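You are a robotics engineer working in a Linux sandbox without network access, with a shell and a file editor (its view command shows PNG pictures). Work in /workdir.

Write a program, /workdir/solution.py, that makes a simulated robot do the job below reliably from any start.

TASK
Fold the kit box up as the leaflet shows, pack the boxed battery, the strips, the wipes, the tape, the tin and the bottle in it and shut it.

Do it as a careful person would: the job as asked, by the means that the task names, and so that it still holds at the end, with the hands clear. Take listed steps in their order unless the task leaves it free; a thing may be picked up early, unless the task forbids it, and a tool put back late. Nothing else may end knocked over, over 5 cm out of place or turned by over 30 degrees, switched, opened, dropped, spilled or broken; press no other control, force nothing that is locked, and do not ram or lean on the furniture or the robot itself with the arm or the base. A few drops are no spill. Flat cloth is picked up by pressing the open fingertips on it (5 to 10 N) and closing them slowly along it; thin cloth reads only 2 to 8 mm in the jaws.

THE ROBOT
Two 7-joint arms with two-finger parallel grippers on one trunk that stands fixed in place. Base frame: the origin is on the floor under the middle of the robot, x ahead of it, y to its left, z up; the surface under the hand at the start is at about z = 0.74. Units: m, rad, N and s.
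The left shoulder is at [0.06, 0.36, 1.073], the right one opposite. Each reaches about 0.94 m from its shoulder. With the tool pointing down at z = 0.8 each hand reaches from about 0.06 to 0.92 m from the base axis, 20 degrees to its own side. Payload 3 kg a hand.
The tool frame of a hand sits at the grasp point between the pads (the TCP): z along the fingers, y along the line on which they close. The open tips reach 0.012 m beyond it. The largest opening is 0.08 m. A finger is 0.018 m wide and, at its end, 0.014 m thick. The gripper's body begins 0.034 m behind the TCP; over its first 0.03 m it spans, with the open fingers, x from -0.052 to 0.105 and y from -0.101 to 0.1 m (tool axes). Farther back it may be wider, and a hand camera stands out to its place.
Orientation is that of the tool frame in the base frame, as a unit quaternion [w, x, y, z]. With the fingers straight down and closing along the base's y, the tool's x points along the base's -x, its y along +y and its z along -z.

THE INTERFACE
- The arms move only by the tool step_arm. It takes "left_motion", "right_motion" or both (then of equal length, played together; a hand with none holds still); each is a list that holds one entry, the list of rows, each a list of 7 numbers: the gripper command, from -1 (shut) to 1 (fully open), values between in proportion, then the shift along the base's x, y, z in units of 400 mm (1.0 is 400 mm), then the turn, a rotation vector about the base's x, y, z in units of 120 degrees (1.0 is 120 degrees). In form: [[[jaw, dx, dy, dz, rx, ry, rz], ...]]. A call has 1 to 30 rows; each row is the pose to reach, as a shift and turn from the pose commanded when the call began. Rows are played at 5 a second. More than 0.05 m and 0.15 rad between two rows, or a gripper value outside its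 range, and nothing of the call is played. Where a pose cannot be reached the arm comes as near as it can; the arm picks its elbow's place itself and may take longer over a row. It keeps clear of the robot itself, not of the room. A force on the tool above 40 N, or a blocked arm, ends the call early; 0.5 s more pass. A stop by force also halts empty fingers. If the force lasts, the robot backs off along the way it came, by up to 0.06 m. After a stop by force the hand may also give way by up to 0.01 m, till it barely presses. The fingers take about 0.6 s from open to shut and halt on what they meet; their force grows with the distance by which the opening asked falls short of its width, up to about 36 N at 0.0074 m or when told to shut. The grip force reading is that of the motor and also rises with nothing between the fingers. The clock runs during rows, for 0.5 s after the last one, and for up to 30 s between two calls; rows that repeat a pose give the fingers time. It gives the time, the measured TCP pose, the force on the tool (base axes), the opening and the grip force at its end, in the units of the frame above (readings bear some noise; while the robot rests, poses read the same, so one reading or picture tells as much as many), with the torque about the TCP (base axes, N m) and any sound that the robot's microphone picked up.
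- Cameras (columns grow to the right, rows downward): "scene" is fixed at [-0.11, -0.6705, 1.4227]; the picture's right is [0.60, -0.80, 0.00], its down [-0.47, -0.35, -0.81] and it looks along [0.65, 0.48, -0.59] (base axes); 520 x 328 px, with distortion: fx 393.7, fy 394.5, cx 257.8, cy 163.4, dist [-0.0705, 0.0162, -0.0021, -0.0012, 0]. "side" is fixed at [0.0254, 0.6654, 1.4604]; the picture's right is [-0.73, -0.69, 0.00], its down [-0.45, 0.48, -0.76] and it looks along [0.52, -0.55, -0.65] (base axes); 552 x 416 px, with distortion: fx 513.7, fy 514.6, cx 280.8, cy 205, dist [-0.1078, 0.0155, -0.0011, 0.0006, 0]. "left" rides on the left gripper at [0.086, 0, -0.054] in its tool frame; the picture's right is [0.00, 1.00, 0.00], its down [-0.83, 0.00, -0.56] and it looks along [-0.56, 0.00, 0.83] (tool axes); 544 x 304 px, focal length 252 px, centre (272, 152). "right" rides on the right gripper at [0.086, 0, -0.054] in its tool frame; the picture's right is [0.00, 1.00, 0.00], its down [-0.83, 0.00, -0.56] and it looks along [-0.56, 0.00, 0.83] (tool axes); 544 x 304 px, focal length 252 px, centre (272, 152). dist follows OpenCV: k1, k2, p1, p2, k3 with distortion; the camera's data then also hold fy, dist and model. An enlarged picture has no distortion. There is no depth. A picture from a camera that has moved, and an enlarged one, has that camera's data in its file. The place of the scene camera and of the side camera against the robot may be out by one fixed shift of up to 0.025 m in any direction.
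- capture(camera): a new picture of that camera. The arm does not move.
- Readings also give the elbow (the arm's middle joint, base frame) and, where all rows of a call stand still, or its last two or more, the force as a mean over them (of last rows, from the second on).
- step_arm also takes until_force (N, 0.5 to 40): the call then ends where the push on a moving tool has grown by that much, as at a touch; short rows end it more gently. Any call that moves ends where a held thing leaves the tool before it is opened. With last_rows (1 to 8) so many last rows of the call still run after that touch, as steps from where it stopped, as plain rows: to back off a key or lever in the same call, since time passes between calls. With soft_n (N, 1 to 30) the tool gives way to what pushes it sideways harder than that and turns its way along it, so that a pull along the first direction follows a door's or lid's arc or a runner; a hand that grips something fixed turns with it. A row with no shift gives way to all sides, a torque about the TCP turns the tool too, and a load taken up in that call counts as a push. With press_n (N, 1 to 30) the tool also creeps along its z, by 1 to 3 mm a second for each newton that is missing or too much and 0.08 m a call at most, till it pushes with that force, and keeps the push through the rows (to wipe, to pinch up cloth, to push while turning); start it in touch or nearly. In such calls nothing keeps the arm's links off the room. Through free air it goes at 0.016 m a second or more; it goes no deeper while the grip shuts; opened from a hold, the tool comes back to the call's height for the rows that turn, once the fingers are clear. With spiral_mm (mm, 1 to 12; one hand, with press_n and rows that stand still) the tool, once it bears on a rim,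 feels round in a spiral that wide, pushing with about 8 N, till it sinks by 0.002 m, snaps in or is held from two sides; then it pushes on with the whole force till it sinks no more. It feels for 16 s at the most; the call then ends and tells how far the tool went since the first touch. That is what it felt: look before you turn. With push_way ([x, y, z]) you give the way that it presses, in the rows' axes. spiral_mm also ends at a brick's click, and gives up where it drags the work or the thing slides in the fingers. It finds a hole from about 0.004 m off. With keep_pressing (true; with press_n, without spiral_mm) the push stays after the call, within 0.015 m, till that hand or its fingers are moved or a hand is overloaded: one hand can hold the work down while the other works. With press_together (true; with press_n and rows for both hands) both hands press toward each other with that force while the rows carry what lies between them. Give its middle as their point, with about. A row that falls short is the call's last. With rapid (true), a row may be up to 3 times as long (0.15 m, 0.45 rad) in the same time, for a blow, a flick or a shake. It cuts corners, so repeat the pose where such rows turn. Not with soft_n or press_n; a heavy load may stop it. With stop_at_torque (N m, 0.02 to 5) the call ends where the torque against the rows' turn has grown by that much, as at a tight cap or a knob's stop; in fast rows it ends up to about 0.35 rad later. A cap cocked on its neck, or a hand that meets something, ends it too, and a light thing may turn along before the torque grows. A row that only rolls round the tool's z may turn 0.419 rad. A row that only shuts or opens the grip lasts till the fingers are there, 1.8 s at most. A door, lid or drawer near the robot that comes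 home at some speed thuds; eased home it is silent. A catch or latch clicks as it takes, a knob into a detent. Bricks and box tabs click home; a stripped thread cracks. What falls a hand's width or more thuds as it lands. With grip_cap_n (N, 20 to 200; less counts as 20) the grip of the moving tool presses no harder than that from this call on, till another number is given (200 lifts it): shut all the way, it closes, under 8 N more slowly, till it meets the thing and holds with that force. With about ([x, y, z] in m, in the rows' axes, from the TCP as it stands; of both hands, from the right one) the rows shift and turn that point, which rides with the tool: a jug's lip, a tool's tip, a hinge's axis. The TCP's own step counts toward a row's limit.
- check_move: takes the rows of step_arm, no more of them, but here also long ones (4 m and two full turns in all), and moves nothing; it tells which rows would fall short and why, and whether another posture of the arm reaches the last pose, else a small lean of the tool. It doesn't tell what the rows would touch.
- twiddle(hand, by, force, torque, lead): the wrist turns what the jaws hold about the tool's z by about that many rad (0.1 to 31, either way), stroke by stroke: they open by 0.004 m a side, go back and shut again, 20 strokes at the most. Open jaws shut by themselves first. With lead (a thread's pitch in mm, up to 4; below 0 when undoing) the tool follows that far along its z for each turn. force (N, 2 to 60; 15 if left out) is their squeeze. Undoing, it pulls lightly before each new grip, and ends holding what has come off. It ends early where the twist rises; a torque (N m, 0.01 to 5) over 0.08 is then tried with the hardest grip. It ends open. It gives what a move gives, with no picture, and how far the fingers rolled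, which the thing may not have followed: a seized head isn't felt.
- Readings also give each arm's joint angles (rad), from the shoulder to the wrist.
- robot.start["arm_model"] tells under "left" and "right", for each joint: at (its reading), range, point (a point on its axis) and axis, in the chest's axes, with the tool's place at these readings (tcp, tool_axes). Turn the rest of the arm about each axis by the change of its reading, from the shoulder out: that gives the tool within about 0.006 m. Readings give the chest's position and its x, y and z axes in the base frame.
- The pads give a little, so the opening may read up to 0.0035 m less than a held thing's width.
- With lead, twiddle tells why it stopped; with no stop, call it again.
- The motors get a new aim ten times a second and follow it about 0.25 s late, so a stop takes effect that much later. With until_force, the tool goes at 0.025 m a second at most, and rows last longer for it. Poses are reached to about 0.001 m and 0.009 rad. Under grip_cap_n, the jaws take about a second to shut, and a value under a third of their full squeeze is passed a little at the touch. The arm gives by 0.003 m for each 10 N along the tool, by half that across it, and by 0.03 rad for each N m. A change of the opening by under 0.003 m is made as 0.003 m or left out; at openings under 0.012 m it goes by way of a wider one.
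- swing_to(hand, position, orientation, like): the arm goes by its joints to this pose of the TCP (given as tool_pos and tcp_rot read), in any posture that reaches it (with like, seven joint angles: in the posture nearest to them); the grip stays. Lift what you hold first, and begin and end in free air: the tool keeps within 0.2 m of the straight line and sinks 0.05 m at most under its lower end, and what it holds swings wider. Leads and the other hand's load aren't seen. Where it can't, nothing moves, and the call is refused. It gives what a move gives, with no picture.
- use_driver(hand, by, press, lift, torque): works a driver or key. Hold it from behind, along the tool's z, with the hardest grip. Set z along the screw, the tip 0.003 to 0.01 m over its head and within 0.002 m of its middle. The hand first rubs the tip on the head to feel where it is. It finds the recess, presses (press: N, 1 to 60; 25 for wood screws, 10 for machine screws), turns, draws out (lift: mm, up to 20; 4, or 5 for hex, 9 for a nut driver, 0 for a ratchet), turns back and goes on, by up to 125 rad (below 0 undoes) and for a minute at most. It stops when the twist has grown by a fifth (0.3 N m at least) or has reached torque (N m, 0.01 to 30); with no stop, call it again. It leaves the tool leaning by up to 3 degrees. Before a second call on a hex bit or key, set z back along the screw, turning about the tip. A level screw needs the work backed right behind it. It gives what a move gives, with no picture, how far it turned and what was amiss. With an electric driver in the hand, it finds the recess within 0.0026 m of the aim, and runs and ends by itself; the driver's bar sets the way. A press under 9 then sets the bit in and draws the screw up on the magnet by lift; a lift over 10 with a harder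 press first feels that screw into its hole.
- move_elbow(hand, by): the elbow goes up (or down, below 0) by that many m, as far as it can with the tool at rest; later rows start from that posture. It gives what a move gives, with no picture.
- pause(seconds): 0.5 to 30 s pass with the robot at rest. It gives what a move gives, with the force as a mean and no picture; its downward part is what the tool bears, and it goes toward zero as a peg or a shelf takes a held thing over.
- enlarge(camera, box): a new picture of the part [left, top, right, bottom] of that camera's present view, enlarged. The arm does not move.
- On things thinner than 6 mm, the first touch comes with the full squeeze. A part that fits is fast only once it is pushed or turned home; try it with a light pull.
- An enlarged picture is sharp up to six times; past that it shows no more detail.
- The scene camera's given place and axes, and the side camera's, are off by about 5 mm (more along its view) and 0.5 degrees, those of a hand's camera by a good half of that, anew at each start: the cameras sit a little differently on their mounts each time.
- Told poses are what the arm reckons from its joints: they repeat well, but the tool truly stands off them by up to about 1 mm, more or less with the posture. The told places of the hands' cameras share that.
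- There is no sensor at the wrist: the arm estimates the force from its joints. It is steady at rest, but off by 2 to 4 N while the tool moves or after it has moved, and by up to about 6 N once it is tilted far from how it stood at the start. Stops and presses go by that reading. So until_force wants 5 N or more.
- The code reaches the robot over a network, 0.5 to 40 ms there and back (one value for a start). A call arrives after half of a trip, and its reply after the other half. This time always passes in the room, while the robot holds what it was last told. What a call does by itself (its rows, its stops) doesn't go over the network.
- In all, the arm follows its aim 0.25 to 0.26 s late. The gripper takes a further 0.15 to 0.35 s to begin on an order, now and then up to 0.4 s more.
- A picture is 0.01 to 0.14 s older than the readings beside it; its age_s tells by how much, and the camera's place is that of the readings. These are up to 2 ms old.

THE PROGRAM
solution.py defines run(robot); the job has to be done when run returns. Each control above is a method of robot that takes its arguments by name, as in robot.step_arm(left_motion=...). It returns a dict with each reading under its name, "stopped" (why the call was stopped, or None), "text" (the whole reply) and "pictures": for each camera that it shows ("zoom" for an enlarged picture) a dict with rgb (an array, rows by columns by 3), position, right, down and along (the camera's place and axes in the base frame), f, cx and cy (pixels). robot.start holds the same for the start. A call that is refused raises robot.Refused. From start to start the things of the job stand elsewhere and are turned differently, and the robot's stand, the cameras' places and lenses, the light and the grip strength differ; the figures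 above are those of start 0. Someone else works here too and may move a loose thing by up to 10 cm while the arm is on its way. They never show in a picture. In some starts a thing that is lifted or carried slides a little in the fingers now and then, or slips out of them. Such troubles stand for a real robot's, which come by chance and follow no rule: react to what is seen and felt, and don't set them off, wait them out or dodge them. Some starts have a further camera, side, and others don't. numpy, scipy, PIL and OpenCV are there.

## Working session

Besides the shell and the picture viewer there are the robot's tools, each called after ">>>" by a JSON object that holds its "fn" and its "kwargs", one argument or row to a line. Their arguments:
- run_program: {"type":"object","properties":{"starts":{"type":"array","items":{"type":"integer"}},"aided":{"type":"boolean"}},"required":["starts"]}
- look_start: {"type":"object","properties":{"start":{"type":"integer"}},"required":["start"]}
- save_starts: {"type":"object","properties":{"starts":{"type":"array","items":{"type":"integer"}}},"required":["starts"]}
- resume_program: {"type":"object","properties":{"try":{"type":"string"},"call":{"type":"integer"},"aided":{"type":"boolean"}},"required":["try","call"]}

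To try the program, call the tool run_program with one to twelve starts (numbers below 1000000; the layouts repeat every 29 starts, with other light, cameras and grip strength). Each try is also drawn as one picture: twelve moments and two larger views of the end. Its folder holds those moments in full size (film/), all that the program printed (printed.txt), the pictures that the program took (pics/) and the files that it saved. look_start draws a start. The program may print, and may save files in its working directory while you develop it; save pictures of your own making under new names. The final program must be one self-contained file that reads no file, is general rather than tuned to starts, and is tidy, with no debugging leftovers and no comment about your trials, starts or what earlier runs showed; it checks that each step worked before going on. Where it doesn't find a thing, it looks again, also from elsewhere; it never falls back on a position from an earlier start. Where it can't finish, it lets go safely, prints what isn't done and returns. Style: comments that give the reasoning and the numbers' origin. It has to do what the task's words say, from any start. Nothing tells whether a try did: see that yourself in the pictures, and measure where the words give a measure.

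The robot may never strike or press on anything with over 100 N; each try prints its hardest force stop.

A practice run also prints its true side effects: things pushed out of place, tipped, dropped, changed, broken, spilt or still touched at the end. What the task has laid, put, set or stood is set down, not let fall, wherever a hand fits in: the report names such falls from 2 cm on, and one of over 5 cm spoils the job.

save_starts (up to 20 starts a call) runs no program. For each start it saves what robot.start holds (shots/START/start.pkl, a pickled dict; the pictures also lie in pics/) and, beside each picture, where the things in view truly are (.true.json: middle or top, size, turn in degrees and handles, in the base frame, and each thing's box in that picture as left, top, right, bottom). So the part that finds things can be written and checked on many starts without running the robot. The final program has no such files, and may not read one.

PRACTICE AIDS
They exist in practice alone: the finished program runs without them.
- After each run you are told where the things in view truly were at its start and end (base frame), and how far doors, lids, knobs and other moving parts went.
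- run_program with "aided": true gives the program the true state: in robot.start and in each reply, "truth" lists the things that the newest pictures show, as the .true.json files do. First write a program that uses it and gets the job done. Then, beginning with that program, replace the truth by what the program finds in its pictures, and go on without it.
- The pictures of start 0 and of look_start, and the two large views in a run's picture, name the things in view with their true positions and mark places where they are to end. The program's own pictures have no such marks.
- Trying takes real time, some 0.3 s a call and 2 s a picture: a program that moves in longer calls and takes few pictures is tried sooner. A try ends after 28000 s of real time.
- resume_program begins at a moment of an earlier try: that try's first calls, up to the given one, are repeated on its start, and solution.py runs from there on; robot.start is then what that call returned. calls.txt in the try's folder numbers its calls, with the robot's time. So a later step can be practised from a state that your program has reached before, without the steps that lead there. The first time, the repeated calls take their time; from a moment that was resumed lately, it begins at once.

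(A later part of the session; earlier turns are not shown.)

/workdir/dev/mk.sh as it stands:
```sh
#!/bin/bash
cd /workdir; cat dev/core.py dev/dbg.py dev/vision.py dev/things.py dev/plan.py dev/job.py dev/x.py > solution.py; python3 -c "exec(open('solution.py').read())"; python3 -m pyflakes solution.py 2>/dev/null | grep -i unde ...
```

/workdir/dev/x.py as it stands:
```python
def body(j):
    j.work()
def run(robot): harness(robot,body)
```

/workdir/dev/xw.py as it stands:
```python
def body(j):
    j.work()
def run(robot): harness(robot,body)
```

```bash
cd /workdir; cat dev/dbg.py; cat dev/lg.sh
```

```text
import pickle, copy, time, traceback
from PIL import Image
def log(*a):
    with open('log.txt','a') as f: print(*a,file=f)
SH={'lid flap':'flap','right lid wing':'Rwing','left lid wing':'Lwing','lid':'lid','left front ear':'LFe','right front ear':'RFe','left back ear':'LBe','right back ear':'RBe','back wall':'back','left side':'Ls','right side':'Rs','front wall':'front','wall top':'top','inner wall':'inner'}
def things(r):
    t=r.get('truth') or []
    return t['things'] if isinstance(t,dict) else t
def tr(r):
    o={}
    for x in things(r):
        n=x['name']
        if n=='kit box': o['box']=(x['centre'],x['yaw'],x['tilt'])
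        elif 'now' in x and n.startswith('kit box'): o[SH[n[8:]]]=x['now']
    return o
def freeze(v):
    if isinstance(v,(Frame,Leaflet)): return ('@obj',type(v).__name__,copy.deepcopy(v.__dict__))
    if isinstance(v,Spot): return ('@spot',tuple(v))
    if isinstance(v,dict): return {k:freeze(x) for k,x in v.items()}
    return v if isinstance(v,np.ndarray) and v.size>100 else copy.deepcopy(v)
def thaw(v):
    if isinstance(v,tuple) and v and isinstance(v[0],str) and v[0]=='@obj':
        o=object.__new__(globals()[v[1]]); o.__dict__.update(v[2]); return o
    if isinstance(v,tuple) and v and isinstance(v[0],str) and v[0]=='@spot': return Spot(*v[1])
    if isinstance(v,dict): return {k:thaw(x) for k,x in v.items()}
    return copy.deepcopy(v)
class Spy:
    """counts calls, keeps the newest reply and the program state before each call"""
    def __init__(s,robot,n0=0,states=None):
        s._r=robot; s.n=n0; s.start=robot.start; s.Refused=robot.Refused; s.reply=robot.start; s.states=states or {}; s.job=None; s.known={}; s.pics=[]
    def mark(s):
        if s.job is not None:
            a=s.job.arms
            s.states[s.n]=dict(arms=copy.deepcopy(dict(aim=a.aim,jaw=a.jaw,unsure=a.unsure,clicks=a.clicks,cramped=a.cramped,last={k:v for k,v in a.last.items() if k not in('pictures','arm_model','truth')})),job=freeze({k:v for k,v in s.job.__dict__.items() if k not in('arms','robot')}))
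    def __getattr__(s,name):
        f=getattr(s._r,name)
        def call(**kw):
            s.mark(); r=f(**kw); s.n+=1; s.reply=r
            s.known.update({x['name']:dict(x,n=s.n) for x in things(r)})
            if r.get('stopped') and 'as much as was asked' not in r['stopped']: log(f'   #{s.n} STOP',r['stopped'][:160])
            for l in r.get('text','').split('\n'):
                if any(w in l.lower() for w in('sound','heard','short','click','thud','out of reach')): log(f'   #{s.n} {l[:220]}')
            return r
        return call
    def dump(s):
        s.mark(); pickle.dump(s.states,open('states.pkl','wb')); pickle.dump(s.pics,open('views.pkl','wb'))
def keep(job,picture,hand):
    spy=job.robot
    spy.pics.append(dict(n=spy.n,picture=dict(picture,rgb=np.array(picture['rgb'],np.uint8)),hand=hand,reading={k:v for k,v in job.arms.last.items() if k not in('pictures','arm_model','truth')},truth=things(spy.reply),mount=job.mounts[hand].copy(),folds=dict(job.folds),box=freeze(getattr(job,'box',None))))
LAST={}
def show(job,tag,*hands):
    a=job.arms; spy=a.robot; t=tr(spy.reply); s=f"#{spy.n} {tag}: t={a.last['clock']:.0f} "
    for h in hands:
        p,R=job.box.unpose(a.pose(h)); F=job.box.axes.T@a.force(h)
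        s+=f"{h[0]}({p[0]:.1f},{p[1]:.1f},{p[2]:.1f}) F({F[0]:.0f},{F[1]:.0f},{F[2]:.0f}) op{a.opening(h):.1f} "
    bx=t.pop('box',None)
    if bx:
        d=job.box.local(np.array(bx[0])*1000); e=wrap(bx[1]-job.box.yaw)
        if np.hypot(*d[:2])>1.5 or abs(e)>1 or bx[2]: s+=f"off({d[0]:.0f},{d[1]:.0f},{e:.0f}d,tilt{bx[2]}) "
    s+=' '.join(f'{k}={v:.0f}' for k,v in t.items() if abs(v-LAST.get(k,0))>1.5); LAST.update({k:v for k,v in t.items() if abs(v-LAST.get(k,0))>1.5})
    log(s)
def true_frame(r):
    """box pose from the truth, yaw refined with the pivots of parts hinged on the floor"""
    T={x['name']:x for x in things(r)}; b=T['kit box']; c=np.array(b['centre'][:2])*1000; yaw=b['yaw']
    P={'left side':(-106.5,0),'right side':(106.5,0),'front wall':(0,-89),'back wall':(0,89)}
    num=0; den=1/0.29**2
    for n,q in P.items():
        x=T.get('kit box '+n)
        if x:
            d=np.array(x['pivot'][:2])*1000-c; e=(np.degrees(np.arctan2(d[1],d[0])-np.arctan2(q[1],q[0]))-yaw+180)%360-180
            w=(np.hypot(*q)*np.pi/180/0.41)**2; num+=w*e; den+=w
    yaw+=num/den
    return Frame(c[0],c[1],yaw,mirror=abs((yaw+180)%360-180)<90)
def true_folds(ts,mirror):
    o={}
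    for x in ts:
        if 'now' in x and x['name'].startswith('kit box'):
            n=x['name'][8:].replace('lid ','').replace('wall top','top').replace(' wall','')
            o[n.replace('right','far' if mirror else 'near').replace('left','near' if mirror else 'far')]=x['now']
    return o
def seen(job,tag,fit,views):
    spy=job.robot; s=f"#{spy.n} {tag} share {fit.share:.2f} +-{fit.unsure:.1f} moved {np.round(job.box.local(fit.place.origin)[:2],1).tolist()},{wrap(fit.place.yaw-job.box.yaw):.1f}"
    ts=[x for x in spy.known.values() if x['n']>spy.n-len(views)]; tf=true_folds(ts,job.box.mirror)
    if any(x['name']=='kit box' for x in ts):
        T=true_frame({'truth':ts}); s+=f" err {np.round(T.local(fit.place.origin)[:2],1).tolist()},{wrap(fit.place.yaw-T.yaw):.1f}"
    if tag=='inspect': s+=' '+' '.join(f"{k}={v:.0f}"+(f"/{tf[k]:.0f}" if k in tf else '') for k,v in fit.folds.items() if abs(v-job.folds.get(k,0))>1.5 or abs(v-tf.get(k,v))>3)
    log(s)
def item_seen(job,name,spots,view):
    x=job.robot.known.get('boxed battery' if name=='battery' else name)
    log('  seen',name,[(round(s.score,2),np.round(s.middle-np.array(x['centre'])*1000,1).tolist() if x else s.middle.round().tolist(),round(wrap(s.yaw-x['yaw'],180)) if x and name not in ROUND else 0) for s in spots],(job.box.local(np.array(x['centre'])*1000).round().tolist(),x['tilt']) if x else '')
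def sheet(ims,name,cols=3):
    ims=list(ims)
    if not ims: return
    while len(ims)%cols and len(ims)>cols: ims.append(ims[0]*0)
    Image.fromarray(np.vstack([np.hstack(ims[i:i+cols]) for i in range(0,len(ims),cols)])).save(name)
def harness(robot,body,resume=None):
    n0,states=0,None
    if resume:
        states={k:v for k,v in pickle.load(open(f'/workdir/runs/{resume[0]}/states.pkl','rb')).items() if k<=resume[1]}; n0=resume[1]
    spy=Spy(robot,n0,states)
    if resume: spy.start={**states[n0]['arms']['last'],**robot.start}
    job=Job(spy)
    if resume:
        st=copy.deepcopy(states[n0]); a=job.arms; a.aim,a.jaw,a.unsure,a.clicks=[st['arms'][k] for k in('aim','jaw','unsure','clicks')]; job.__dict__.update(thaw(st['job']))
    spy.job=job
    try: body(job)
    except Exception: log(traceback.format_exc())
    finally: spy.dump()
def zoom(job,name,centre,half=110,cam='scene'):
    pic=job.robot.capture(camera=cam)['pictures'][cam]
    q=np.column_stack([pic[k] for k in('right','down','along')]).T@(job.box.point(centre)-np.array(pic['position'])*1000)
    x,y=pic['cx']+pic['f']*q[0]/q[2],pic['cy']+pic['f']*q[1]/q[2]; h=half*pic['f']/q[2]
    z=job.robot.enlarge(camera=cam,box=[int(x-1.3*h),int(y-h),int(x+1.3*h),int(y+h)])['pictures']['zoom']
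    Image.fromarray(np.uint8(z['rgb'])).save(name+'.png')
def allangles(job):
    log('    ',{SH[n[8:]]:(x['now'],x['n']) for n,x in job.robot.known.items() if 'now' in x and n.startswith('kit box') and x['n']>=job.robot.n-2})
#!/bin/bash
# lg.sh RUN START [from-pattern]
f=$(ls -d /workdir/runs/$1_start$2*|head -1)/log.txt
grep -v '^ *[~^]*$' $f | grep -v '^  File\|^    \|^Traceback' | { if [ -n "$3" ]; then sed -n "/$3/,\$p"; else cat; fi; } | grep -v '^survey\|^ *[0-9-].*])' | cut -c1-190
grep -A1 '^  File' $f | tail -5 | grep '^  File' | sed 's/.*line //' | tr '\n' ' '; echo
```

```bash
cd /workdir; cp dev/xw.py dev/x.py; bash dev/mk.sh; nproc
```

```text
04:21:45
2
```

>>> {"fn": "run_program", "kwargs": {
  "starts": [295,325,298,299,301,303,304,305,306,307,308,309],
  "aided": true
}}

```text
start 295: the program ran to its end; ended at 953 s after 525 calls; force stops 0; side effects: none; picture: runs/075_start295/film.png
truly, at the start (base frame, m): kit box middle [0.491, -0.049, 0.741], turned 163.0 degrees; boxed battery middle [0.349, 0.221, 0.748], turned -80.0 degrees; kit box inside top [0.491, -0.05, 0.743], turned 163.0 degrees; strips middle [0.409, -0.486, 0.748], turned 70.0 degrees; wipes middle [0.472, 0.288, 0.749], turned 24.0 degrees; tape middle [0.439, -0.599, 0.75], turned 175.0 degrees; tin middle [0.61, 0.296, 0.749], turned 35.0 degrees; bottle middle [0.598, -0.411, 0.749], turned 167.0 degrees; kit box inner wall middle [0.541, 0.115, 0.741], turned to -0.0 degrees (shut 90.0, open 0.0); kit box left lid wing middle [0.541, -0.301, 0.741], turned to 0.0 degrees (shut 90.0, open 0.0); kit box wall top middle [0.533, 0.088, 0.741], turned to -0.0 degrees (shut 90.0, open 0.0); kit box left front ear middle [0.651, 0.023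, 0.741], turned to -0.0 degrees (shut 90.0, open 0.0); kit box front wall middle [0.525, 0.061, 0.741], turned to -0.0 degrees (shut 90.0, open 0.0); kit box lid flap middle [0.396, -0.362, 0.741], turned to 0.0 degrees (shut 90.0, open 0.0); kit box lid middle [0.426, -0.262, 0.741], turned to 0.0 degrees (shut 90.0, open 0.0); kit box left back ear middle [0.584, -0.196, 0.741], turned to 0.0 degrees (shut 90.0, open 0.0)
truly, at the end (base frame, m): kit box middle [0.517, 0.047, 0.741], turned 177.0 degrees; boxed battery middle [0.558, 0.07, 0.751], turned -3.0 degrees; kit box inside top [0.516, 0.045, 0.743], turned 177.0 degrees; strips middle [0.52, 0.013, 0.751], turned 87.0 degrees; wipes middle [0.466, 0.044, 0.752], turned -3.0 degrees; tape middle [0.466, 0.099, 0.753], turned -98.0 degrees; tin middle [0.46, -0.008, 0.752], turned -58.0 degrees; bottle middle [0.575, 0.008, 0.752], turned -92.0 degrees; kit box wall top middle [0.521, 0.133, 0.792], turned to 88.9 degrees (shut 90.0, open 0.0); kit box right front ear middle [0.443, 0.137, 0.767], turned to 89.6 degrees (shut 90.0, open 0.0); kit box lid flap middle [0.52, 0.125, 0.77], turned to 87.2 degrees (shut 90.0, open 0.0); kit box front wall middle [0.521, 0.136, 0.767], turned to 89.4 degrees (shut 90.0, open 0.0); kit box inner wall middle [0.521, 0.129, 0.767], turned to 90.3 degrees (shut 90.0, open 0.0); kit box right lid wing middle [0.414, 0.049, 0.772], turned to 87.8 degrees (shut 90.0, open 0.0); kit box lid middle [0.516, 0.04, 0.791], turned to 92.5 degrees (shut 90.0, open 0.0); kit box right side middle [0.41, 0.052, 0.767], turned to 89.3 degrees (shut 90.0, open 0.0)
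truly, parts that move: kit box inner wall turns from 90 (shut) to 0 (open) degrees: -0 at the start, -1.7 to 111.3 on the way, 90.3 at the end; kit box left lid wing turns from 90 (shut) to 0 (open) degrees: 0 at the start, 0 to 159.9 on the way, 94.1 at the end; kit box wall top turns from 90 (shut) to 0 (open) degrees: -0 at the start, -0.2 to 97.6 on the way, 88.9 at the end; kit box left front ear turns from 90 (shut) to 0 (open) degrees: -0 at the start, -24 to 151.5 on the way, 89.6 at the end; kit box front wall turns from 90 (shut) to 0 (open) degrees: -0 at the start, -0.5 to 91.7 on the way, 89.4 at the end; kit box lid flap turns from 90 (shut) to 0 (open) degrees: 0 at the start, 0 to 126.5 on the way, 87.2 at the end; kit box lid turns from 90 (shut) to 0 (open) degrees: 0 at the start, -0.1 to 92.5 on the way, 92.5 at the end; kit box left back ear turns from 90 (shut) to 0 (open) degrees: 0 at the start, -9.1 to 156.9 on the way, 93.5 at the end

start 325: the program ran to its end; ended at 854 s after 485 calls; force stops 0; side effects: none; picture: runs/075_start325/film.png
truly, at the start (base frame, m): kit box middle [0.384, 0.058, 0.741], turned -173.0 degrees; boxed battery middle [0.395, 0.381, 0.748], turned 59.0 degrees; kit box inside top [0.385, 0.056, 0.743], turned -173.0 degrees; strips middle [0.531, -0.32, 0.748], turned -177.0 degrees; wipes middle [0.555, 0.391, 0.749], turned -144.0 degrees; tape middle [0.284, -0.386, 0.75], turned -44.0 degrees; tin middle [0.615, 0.3, 0.749], turned -176.0 degrees; bottle middle [0.575, -0.405, 0.749], turned -44.0 degrees; kit box left lid wing middle [0.531, -0.153, 0.741], turned to 0.0 degrees (shut 90.0, open 0.0); kit box lid flap middle [0.422, -0.268, 0.741], turned to 0.0 degrees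 (shut 90.0, open 0.0); box leaflet middle [0.721, -0.103, 0.873], turned -97.0 degrees; kit box lid middle [0.41, -0.164, 0.741], turned to 0.0 degrees (shut 90.0, open 0.0); kit box left back ear middle [0.528, -0.04, 0.741], turned to 0.0 degrees (shut 90.0, open 0.0); kit box back wall middle [0.398, -0.056, 0.741], turned to -0.0 degrees (shut 90.0, open 0.0); kit box left front ear middle [0.502, 0.187, 0.741], turned to -0.0 degrees (shut 90.0, open 0.0); kit box right lid wing middle [0.29, -0.181, 0.741], turned to 0.0 degrees (shut 90.0, open 0.0)
truly, at the end (base frame, m): kit box middle [0.427, 0.123, 0.741], turned 175.0 degrees; boxed battery middle [0.468, 0.144, 0.751], turned -4.0 degrees; kit box inside top [0.427, 0.121, 0.743], turned 175.0 degrees; strips middle [0.427, 0.082, 0.751], turned -95.0 degrees; wipes middle [0.375, 0.122, 0.752], turned 175.0 degrees; tape middle [0.379, 0.183, 0.753], turned 40.0 degrees; tin middle [0.615, 0.3, 0.749], turned -176.0 degrees; bottle middle [0.575, -0.405, 0.749], turned -44.0 degrees; kit box lid flap middle [0.405, -0.129, 0.894], turned to 74.1 degrees (shut 90.0, open 0.0); kit box right lid wing middle [0.308, -0.054, 0.84], turned to 88.8 degrees (shut 90.0, open 0.0); kit box lid middle [0.41, -0.072, 0.823], turned to 2.9 degrees (shut 90.0, open 0.0); kit box wall top middle [0.434, 0.209, 0.792], turned to 89.5 degrees (shut 90.0, open 0.0); kit box right front ear middle [0.357, 0.215, 0.767], turned to 89.6 degrees (shut 90.0, open 0.0); kit box left lid wing middle [0.511, -0.071, 0.84], turned to 94.3 degrees (shut 90.0, open 0.0); kit box front wall middle [0.434, 0.212, 0.767], turned to 89.4 degrees (shut 90.0, open 0.0); kit box inner wall middle [0.434, 0.205, 0.767], turned to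 89.7 degrees (shut 90.0, open 0.0)
truly, parts that move: kit box left lid wing turns from 90 (shut) to 0 (open) degrees: 0 at the start, 0 to 160.1 on the way, 94.3 at the end; kit box lid flap turns from 90 (shut) to 0 (open) degrees: 0 at the start, 0 to 127.2 on the way, 74.1 at the end; kit box lid turns from 90 (shut) to 0 (open) degrees: 0 at the start, -0.1 to 15.5 on the way, 2.9 at the end; kit box left back ear turns from 90 (shut) to 0 (open) degrees: 0 at the start, -9.1 to 156.7 on the way, 93.4 at the end; kit box back wall turns from 90 (shut) to 0 (open) degrees: -0 at the start, -0.7 to 35.6 on the way, 35.6 at the end; kit box left front ear turns from 90 (shut) to 0 (open) degrees: -0 at the start, -24.1 to 148.3 on the way, 89.6 at the end; kit box right lid wing turns from 90 (shut) to 0 (open) degrees: 0 at the start, 0 to 161.7 on the way, 88.8 at the end; kit box inner wall turns from 90 (shut) to 0 (open) degrees: -0 at the start, -3 to 100.8 on the way, 89.7 at the end
Stopped because there is no room to take the tape. Not done: tape, tin, bottle, count, lid

start 298: the program ran to its end; ended at 1228 s after 672 calls; force stops 1, the hardest at 49 N; side effects: none; picture: runs/075_start298/film.png
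truly, at the start (base frame, m): kit box middle [0.549, 0.063, 0.741], turned 160.0 degrees; boxed battery middle [0.433, 0.406, 0.748], turned -141.0 degrees; kit box inside top [0.548, 0.061, 0.743], turned 160.0 degrees; strips middle [0.693, -0.464, 0.748], turned 87.0 degrees; wipes middle [0.812, 0.311, 0.749], turned -90.0 degrees; tape middle [0.525, -0.369, 0.75], turned 156.0 degrees; tin middle [0.378, 0.248, 0.749], turned -166.0 degrees; bottle middle [0.757, -0.341, 0.749], turned 87.0 degrees; kit box wall top middle [0.597, 0.197, 0.741], turned to -0.0 degrees (shut 90.0, open 0.0); kit box inner wall middle [0.607, 0.223, 0.741], turned to -0.0 degrees (shut 90.0, open 0.0); kit box front wall middle [0.588, 0.17, 0.741], turned to -0.0 degrees (shut 90.0, open 0.0); kit box left lid wing middle [0.585, -0.192, 0.741], turned to 0.0 degrees (shut 90.0, open 0.0); kit box left front ear middle [0.712, 0.125, 0.741], turned to -0.0 degrees (shut 90.0, open 0.0); kit box lid flap middle [0.436, -0.245, 0.741], turned to 0.0 degrees (shut 90.0, open 0.0); kit box right front ear middle [0.464, 0.216, 0.741], turned to -0.0 degrees (shut 90.0, open 0.0); kit box lid middle [0.472, -0.147, 0.741], turned to 0.0 degrees (shut 90.0, open 0.0)
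truly, at the end (base frame, m): kit box middle [0.467, 0.104, 0.741], turned -179.0 degrees; boxed battery middle [0.508, 0.148, 0.751], turned -165.0 degrees; kit box inside top [0.467, 0.102, 0.743], turned -179.0 degrees; strips middle [0.473, 0.063, 0.751], turned 90.0 degrees; wipes middle [0.411, 0.116, 0.752], turned -19.0 degrees; tape middle [0.414, 0.162, 0.753], turned -124.0 degrees; tin middle [0.382, 0.08, 0.752], turned 102.0 degrees; bottle middle [0.553, 0.101, 0.752], turned 78.0 degrees; kit box lid flap middle [0.469, -0.146, 0.883], turned to 64.8 degrees (shut 90.0, open 0.0); kit box right lid wing middle [0.368, -0.084, 0.82], turned to 95.4 degrees (shut 90.0, open 0.0); kit box lid middle [0.469, -0.094, 0.804], turned to 42.5 degrees (shut 90.0, open 0.0); kit box wall top middle [0.466, 0.19, 0.792], turned to 90.2 degrees (shut 90.0, open 0.0); kit box right front ear middle [0.389, 0.189, 0.766], turned to 89.6 degrees (shut 90.0, open 0.0); kit box front wall middle [0.466, 0.193, 0.767], turned to 89.4 degrees (shut 90.0, open 0.0); kit box inner wall middle [0.466, 0.186, 0.767], turned to 89.0 degrees (shut 90.0, open 0.0); kit box right side middle [0.361, 0.103, 0.767], turned to 91.4 degrees (shut 90.0, open 0.0)
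truly, parts that move: kit box wall top turns from 90 (shut) to 0 (open) degrees: -0 at the start, -0.3 to 96.3 on the way, 90.2 at the end; kit box inner wall turns from 90 (shut) to 0 (open) degrees: -0 at the start, -2.9 to 108.5 on the way, 89 at the end; kit box front wall turns from 90 (shut) to 0 (open) degrees: -0 at the start, -0.7 to 91 on the way, 89.4 at the end; kit box left lid wing turns from 90 (shut) to 0 (open) degrees: 0 at the start, 0 to 159.5 on the way, 93.8 at the end; kit box left front ear turns from 90 (shut) to 0 (open) degrees: -0 at the start, -22.8 to 150.3 on the way, 89.6 at the end; kit box lid flap turns from 90 (shut) to 0 (open) degrees: 0 at the start, 0 to 127.4 on the way, 64.8 at the end; kit box right front ear turns from 90 (shut) to 0 (open) degrees: -0 at the start, -43.8 to 149.9 on the way, 89.6 at the end; kit box lid turns from 90 (shut) to 0 (open) degrees: 0 at the start, -0.9 to 128.3 on the way, 42.5 at the end
Stopped because the lid has not stayed shut. Not done: lid

start 299: the program ran to its end; ended at 1005 s after 557 calls; force stops 1, the hardest at 40 N; side effects: none; picture: runs/075_start299/film.png
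truly, at the start (base frame, m): kit box middle [0.557, -0.045, 0.741], turned 175.0 degrees; boxed battery middle [0.563, 0.337, 0.748], turned -74.0 degrees; kit box inside top [0.557, -0.047, 0.743], turned 175.0 degrees; strips middle [0.58, -0.508, 0.748], turned 83.0 degrees; wipes middle [0.436, 0.257, 0.749], turned -98.0 degrees; tape middle [0.468, -0.432, 0.75], turned 93.0 degrees; tin middle [0.694, 0.17, 0.749], turned 101.0 degrees; bottle middle [0.5, -0.552, 0.749], turned 30.0 degrees; kit box inner wall middle [0.572, 0.124, 0.741], turned to -0.0 degrees (shut 90.0, open 0.0); kit box wall top middle [0.57, 0.097, 0.741], turned to -0.0 degrees (shut 90.0, open 0.0); kit box front wall middle [0.567, 0.068, 0.741], turned to -0.0 degrees (shut 90.0, open 0.0); kit box right lid wing middle [0.417, -0.261, 0.741], turned to 0.0 degrees (shut 90.0, open 0.0); kit box right front ear middle [0.436, 0.08, 0.741], turned to -0.0 degrees (shut 90.0, open 0.0); kit box lid flap middle [0.529, -0.372, 0.741], turned to 0.0 degrees (shut 90.0, open 0.0); kit box lid middle [0.538, -0.268, 0.741], turned to 0.0 degrees (shut 90.0, open 0.0); kit box left front ear middle [0.698, 0.058, 0.741], turned to -0.0 degrees (shut 90.0, open 0.0)
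truly, at the end (base frame, m): kit box middle [0.539, 0.114, 0.741], turned -180.0 degrees; boxed battery middle [0.578, 0.14, 0.751], turned -1.0 degrees; kit box inside top [0.539, 0.112, 0.743], turned -180.0 degrees; strips middle [0.544, 0.072, 0.751], turned 91.0 degrees; wipes middle [0.488, 0.108, 0.752], turned -179.0 degrees; tape middle [0.485, 0.162, 0.753], turned -173.0 degrees; bottle middle [0.599, 0.075, 0.752], turned 90.0 degrees; kit box wall top middle [0.538, 0.2, 0.792], turned to 90.2 degrees (shut 90.0, open 0.0); kit box right front ear middle [0.461, 0.2, 0.767], turned to 89.6 degrees (shut 90.0, open 0.0); kit box lid flap middle [0.538, 0.192, 0.77], turned to 87.1 degrees (shut 90.0, open 0.0); kit box front wall middle [0.538, 0.203, 0.767], turned to 89.4 degrees (shut 90.0, open 0.0); kit box inner wall middle [0.538, 0.196, 0.767], turned to 88.9 degrees (shut 90.0, open 0.0); kit box right lid wing middle [0.436, 0.11, 0.772], turned to 88.6 degrees (shut 90.0, open 0.0); kit box lid middle [0.539, 0.107, 0.791], turned to 92.6 degrees (shut 90.0, open 0.0); kit box right side middle [0.432, 0.114, 0.767], turned to 89.3 degrees (shut 90.0, open 0.0); kit box right back ear middle [0.46, 0.028, 0.767], turned to 89.5 degrees (shut 90.0, open 0.0)
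truly, parts that move: kit box inner wall turns from 90 (shut) to 0 (open) degrees: -0 at the start, -3.4 to 102.5 on the way, 88.9 at the end; kit box wall top turns from 90 (shut) to 0 (open) degrees: -0 at the start, -0.2 to 97.8 on the way, 90.2 at the end; kit box front wall turns from 90 (shut) to 0 (open) degrees: -0 at the start, -6.4 to 92.4 on the way, 89.4 at the end; kit box right lid wing turns from 90 (shut) to 0 (open) degrees: 0 at the start, -0.1 to 162.1 on the way, 88.6 at the end; kit box right front ear turns from 90 (shut) to 0 (open) degrees: -0 at the start, -39 to 152.8 on the way, 89.6 at the end; kit box lid flap turns from 90 (shut) to 0 (open) degrees: 0 at the start, 0 to 128 on the way, 87.1 at the end; kit box lid turns from 90 (shut) to 0 (open) degrees: 0 at the start, -0.8 to 92.6 on the way, 92.6 at the end; kit box left front ear turns from 90 (shut) to 0 (open) degrees: -0 at the start, -22 to 150.8 on the way, 89.6 at the end

start 301: the program ran to its end; ended at 954 s after 537 calls; force stops 0; side effects: none; picture: runs/075_start301/film.png
truly, at the start (base frame, m): kit box middle [0.483, 0.123, 0.741], turned 178.0 degrees; boxed battery middle [0.723, 0.428, 0.748], turned -13.0 degrees; kit box inside top [0.483, 0.122, 0.743], turned 178.0 degrees; strips middle [0.67, -0.378, 0.748], turned 90.0 degrees; wipes middle [0.601, 0.379, 0.749], turned 157.0 degrees; tape middle [0.579, -0.272, 0.75], turned -169.0 degrees; tin middle [0.461, 0.416, 0.749], turned -79.0 degrees; bottle middle [0.393, -0.352, 0.749], turned 70.0 degrees; kit box left lid wing middle [0.598, -0.106, 0.741], turned to 0.0 degrees (shut 90.0, open 0.0); kit box lid flap middle [0.474, -0.204, 0.741], turned to 0.0 degrees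 (shut 90.0, open 0.0); kit box lid middle [0.477, -0.1, 0.741], turned to 0.0 degrees (shut 90.0, open 0.0); kit box front wall middle [0.486, 0.238, 0.741], turned to -0.0 degrees (shut 90.0, open 0.0); kit box wall top middle [0.487, 0.266, 0.741], turned to -0.0 degrees (shut 90.0, open 0.0); kit box left back ear middle [0.611, 0.006, 0.741], turned to 0.0 degrees (shut 90.0, open 0.0); kit box inner wall middle [0.488, 0.294, 0.741], turned to -0.0 degrees (shut 90.0, open 0.0); kit box right front ear middle [0.355, 0.242, 0.741], turned to -0.0 degrees (shut 90.0, open 0.0)
truly, at the end (base frame, m): kit box middle [0.515, 0.024, 0.741], turned -180.0 degrees; kit box inside top [0.515, 0.022, 0.743], turned -180.0 degrees; tape middle [0.46, 0.071, 0.753], turned -4.0 degrees; bottle middle [0.575, -0.018, 0.752], turned 91.0 degrees; kit box wall top middle [0.514, 0.11, 0.792], turned to 90.2 degrees (shut 90.0, open 0.0); kit box right front ear middle [0.437, 0.109, 0.767], turned to 89.6 degrees (shut 90.0, open 0.0); kit box lid flap middle [0.514, 0.101, 0.77], turned to 87.0 degrees (shut 90.0, open 0.0); kit box front wall middle [0.514, 0.113, 0.767], turned to 89.4 degrees (shut 90.0, open 0.0); kit box inner wall middle [0.514, 0.106, 0.767], turned to 89.0 degrees (shut 90.0, open 0.0); kit box right lid wing middle [0.412, 0.019, 0.772], turned to 88.5 degrees (shut 90.0, open 0.0); kit box lid middle [0.515, 0.016, 0.791], turned to 92.7 degrees (shut 90.0, open 0.0); kit box right side middle [0.408, 0.023, 0.767], turned to 89.4 degrees (shut 90.0, open 0.0); kit box right back ear middle [0.437, -0.063, 0.767], turned to 89.4 degrees (shut 90.0, open 0.0); kit box back wall middle [0.515, -0.067, 0.767], turned to 87.5 degrees (shut 90.0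, open 0.0); kit box left front ear middle [0.592, 0.11, 0.767], turned to 89.6 degrees (shut 90.0, open 0.0); kit box left lid wing middle [0.616, 0.02, 0.772], turned to 93.5 degrees (shut 90.0, open 0.0)
truly, parts that move: kit box left lid wing turns from 90 (shut) to 0 (open) degrees: 0 at the start, 0 to 159.8 on the way, 93.5 at the end; kit box lid flap turns from 90 (shut) to 0 (open) degrees: 0 at the start, 0 to 128.1 on the way, 87 at the end; kit box lid turns from 90 (shut) to 0 (open) degrees: 0 at the start, -0.1 to 92.7 on the way, 92.7 at the end; kit box front wall turns from 90 (shut) to 0 (open) degrees: -0 at the start, -1.6 to 91.1 on the way, 89.4 at the end; kit box wall top turns from 90 (shut) to 0 (open) degrees: -0 at the start, -0.3 to 97.6 on the way, 90.2 at the end; kit box left back ear turns from 90 (shut) to 0 (open) degrees: 0 at the start, -10.6 to 156.7 on the way, 92.8 at the end; kit box inner wall turns from 90 (shut) to 0 (open) degrees: -0 at the start, -3.2 to 108.4 on the way, 89 at the end; kit box right front ear turns from 90 (shut) to 0 (open) degrees: -0 at the start, -44.5 to 146.2 on the way, 89.6 at the end

start 303: the program ran to its end; ended at 884 s after 484 calls; force stops 0; side effects: none; picture: runs/075_start303/film.png
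truly, at the start (base frame, m): kit box middle [0.539, 0.025, 0.741], turned -157.0 degrees; boxed battery middle [0.667, 0.312, 0.748], turned -70.0 degrees; kit box inside top [0.54, 0.023, 0.743], turned -157.0 degrees; strips middle [0.841, -0.237, 0.748], turned -173.0 degrees; wipes middle [0.487, 0.377, 0.749], turned -10.0 degrees; tape middle [0.461, -0.293, 0.75], turned -123.0 degrees; tin middle [0.527, 0.474, 0.749], turned 70.0 degrees; bottle middle [0.609, -0.38, 0.749], turned 107.0 degrees; kit box right lid wing middle [0.517, -0.231, 0.741], turned to 0.0 degrees (shut 90.0, open 0.0); kit box lid middle [0.628, -0.18, 0.741], turned to 0.0 degrees (shut 90.0, open 0.0); kit box right back ear middle [0.464, -0.132, 0.741], turned to 0.0 degrees (shut 90.0, open 0.0); kit box lid flap middle [0.669, -0.276, 0.741], turned to 0.0 degrees (shut 90.0, open 0.0); kit box back wall middle [0.585, -0.08, 0.741], turned to -0.0 degrees (shut 90.0, open 0.0); kit box inner wall middle [0.472, 0.181, 0.741], turned to -0.0 degrees (shut 90.0, open 0.0); kit box wall top middle [0.483, 0.156, 0.741], turned to -0.0 degrees (shut 90.0, open 0.0); kit box left front ear middle [0.615, 0.182, 0.741], turned to -0.0 degrees (shut 90.0, open 0.0)
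truly, at the end (base frame, m): kit box middle [0.536, 0.097, 0.741], turned -180.0 degrees; boxed battery middle [0.576, 0.123, 0.751], turned 0.0 degrees; kit box inside top [0.536, 0.095, 0.743], turned -180.0 degrees; strips middle [0.542, 0.054, 0.751], turned -90.0 degrees; wipes middle [0.485, 0.093, 0.752], turned 0.0 degrees; tape middle [0.483, 0.144, 0.753], turned -35.0 degrees; tin middle [0.483, 0.041, 0.752], turned -19.0 degrees; bottle middle [0.597, 0.059, 0.752], turned -89.0 degrees; kit box wall top middle [0.536, 0.183, 0.792], turned to 89.3 degrees (shut 90.0, open 0.0); kit box right front ear middle [0.459, 0.183, 0.767], turned to 89.6 degrees (shut 90.0, open 0.0); kit box lid flap middle [0.536, 0.175, 0.771], turned to 87.1 degrees (shut 90.0, open 0.0); kit box front wall middle [0.536, 0.186, 0.767], turned to 89.4 degrees (shut 90.0, open 0.0); kit box inner wall middle [0.536, 0.179, 0.767], turned to 89.8 degrees (shut 90.0, open 0.0); kit box right lid wing middle [0.434, 0.093, 0.772], turned to 88.8 degrees (shut 90.0, open 0.0); kit box lid middle [0.536, 0.09, 0.791], turned to 92.6 degrees (shut 90.0, open 0.0); kit box right side middle [0.43, 0.097, 0.767], turned to 89.3 degrees (shut 90.0, open 0.0)
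truly, parts that move: kit box right lid wing turns from 90 (shut) to 0 (open) degrees: 0 at the start, 0 to 164.7 on the way, 88.8 at the end; kit box lid turns from 90 (shut) to 0 (open) degrees: 0 at the start, -0.7 to 92.6 on the way, 92.6 at the end; kit box right back ear turns from 90 (shut) to 0 (open) degrees: 0 at the start, -40.3 to 157.9 on the way, 90.9 at the end; kit box lid flap turns from 90 (shut) to 0 (open) degrees: 0 at the start, 0 to 126.8 on the way, 87.1 at the end; kit box back wall turns from 90 (shut) to 0 (open) degrees: -0 at the start, -0.7 to 90.6 on the way, 87.5 at the end; kit box inner wall turns from 90 (shut) to 0 (open) degrees: -0 at the start, -1.6 to 109.1 on the way, 89.8 at the end; kit box wall top turns from 90 (shut) to 0 (open) degrees: -0 at the start, -0.3 to 97.9 on the way, 89.3 at the end; kit box left front ear turns from 90 (shut) to 0 (open) degrees: -0 at the start, -24.3 to 150.9 on the way, 89.6 at the end

start 304: the program ran to its end; ended at 984 s after 542 calls; force stops 0; side effects: none; picture: runs/075_start304/film.png
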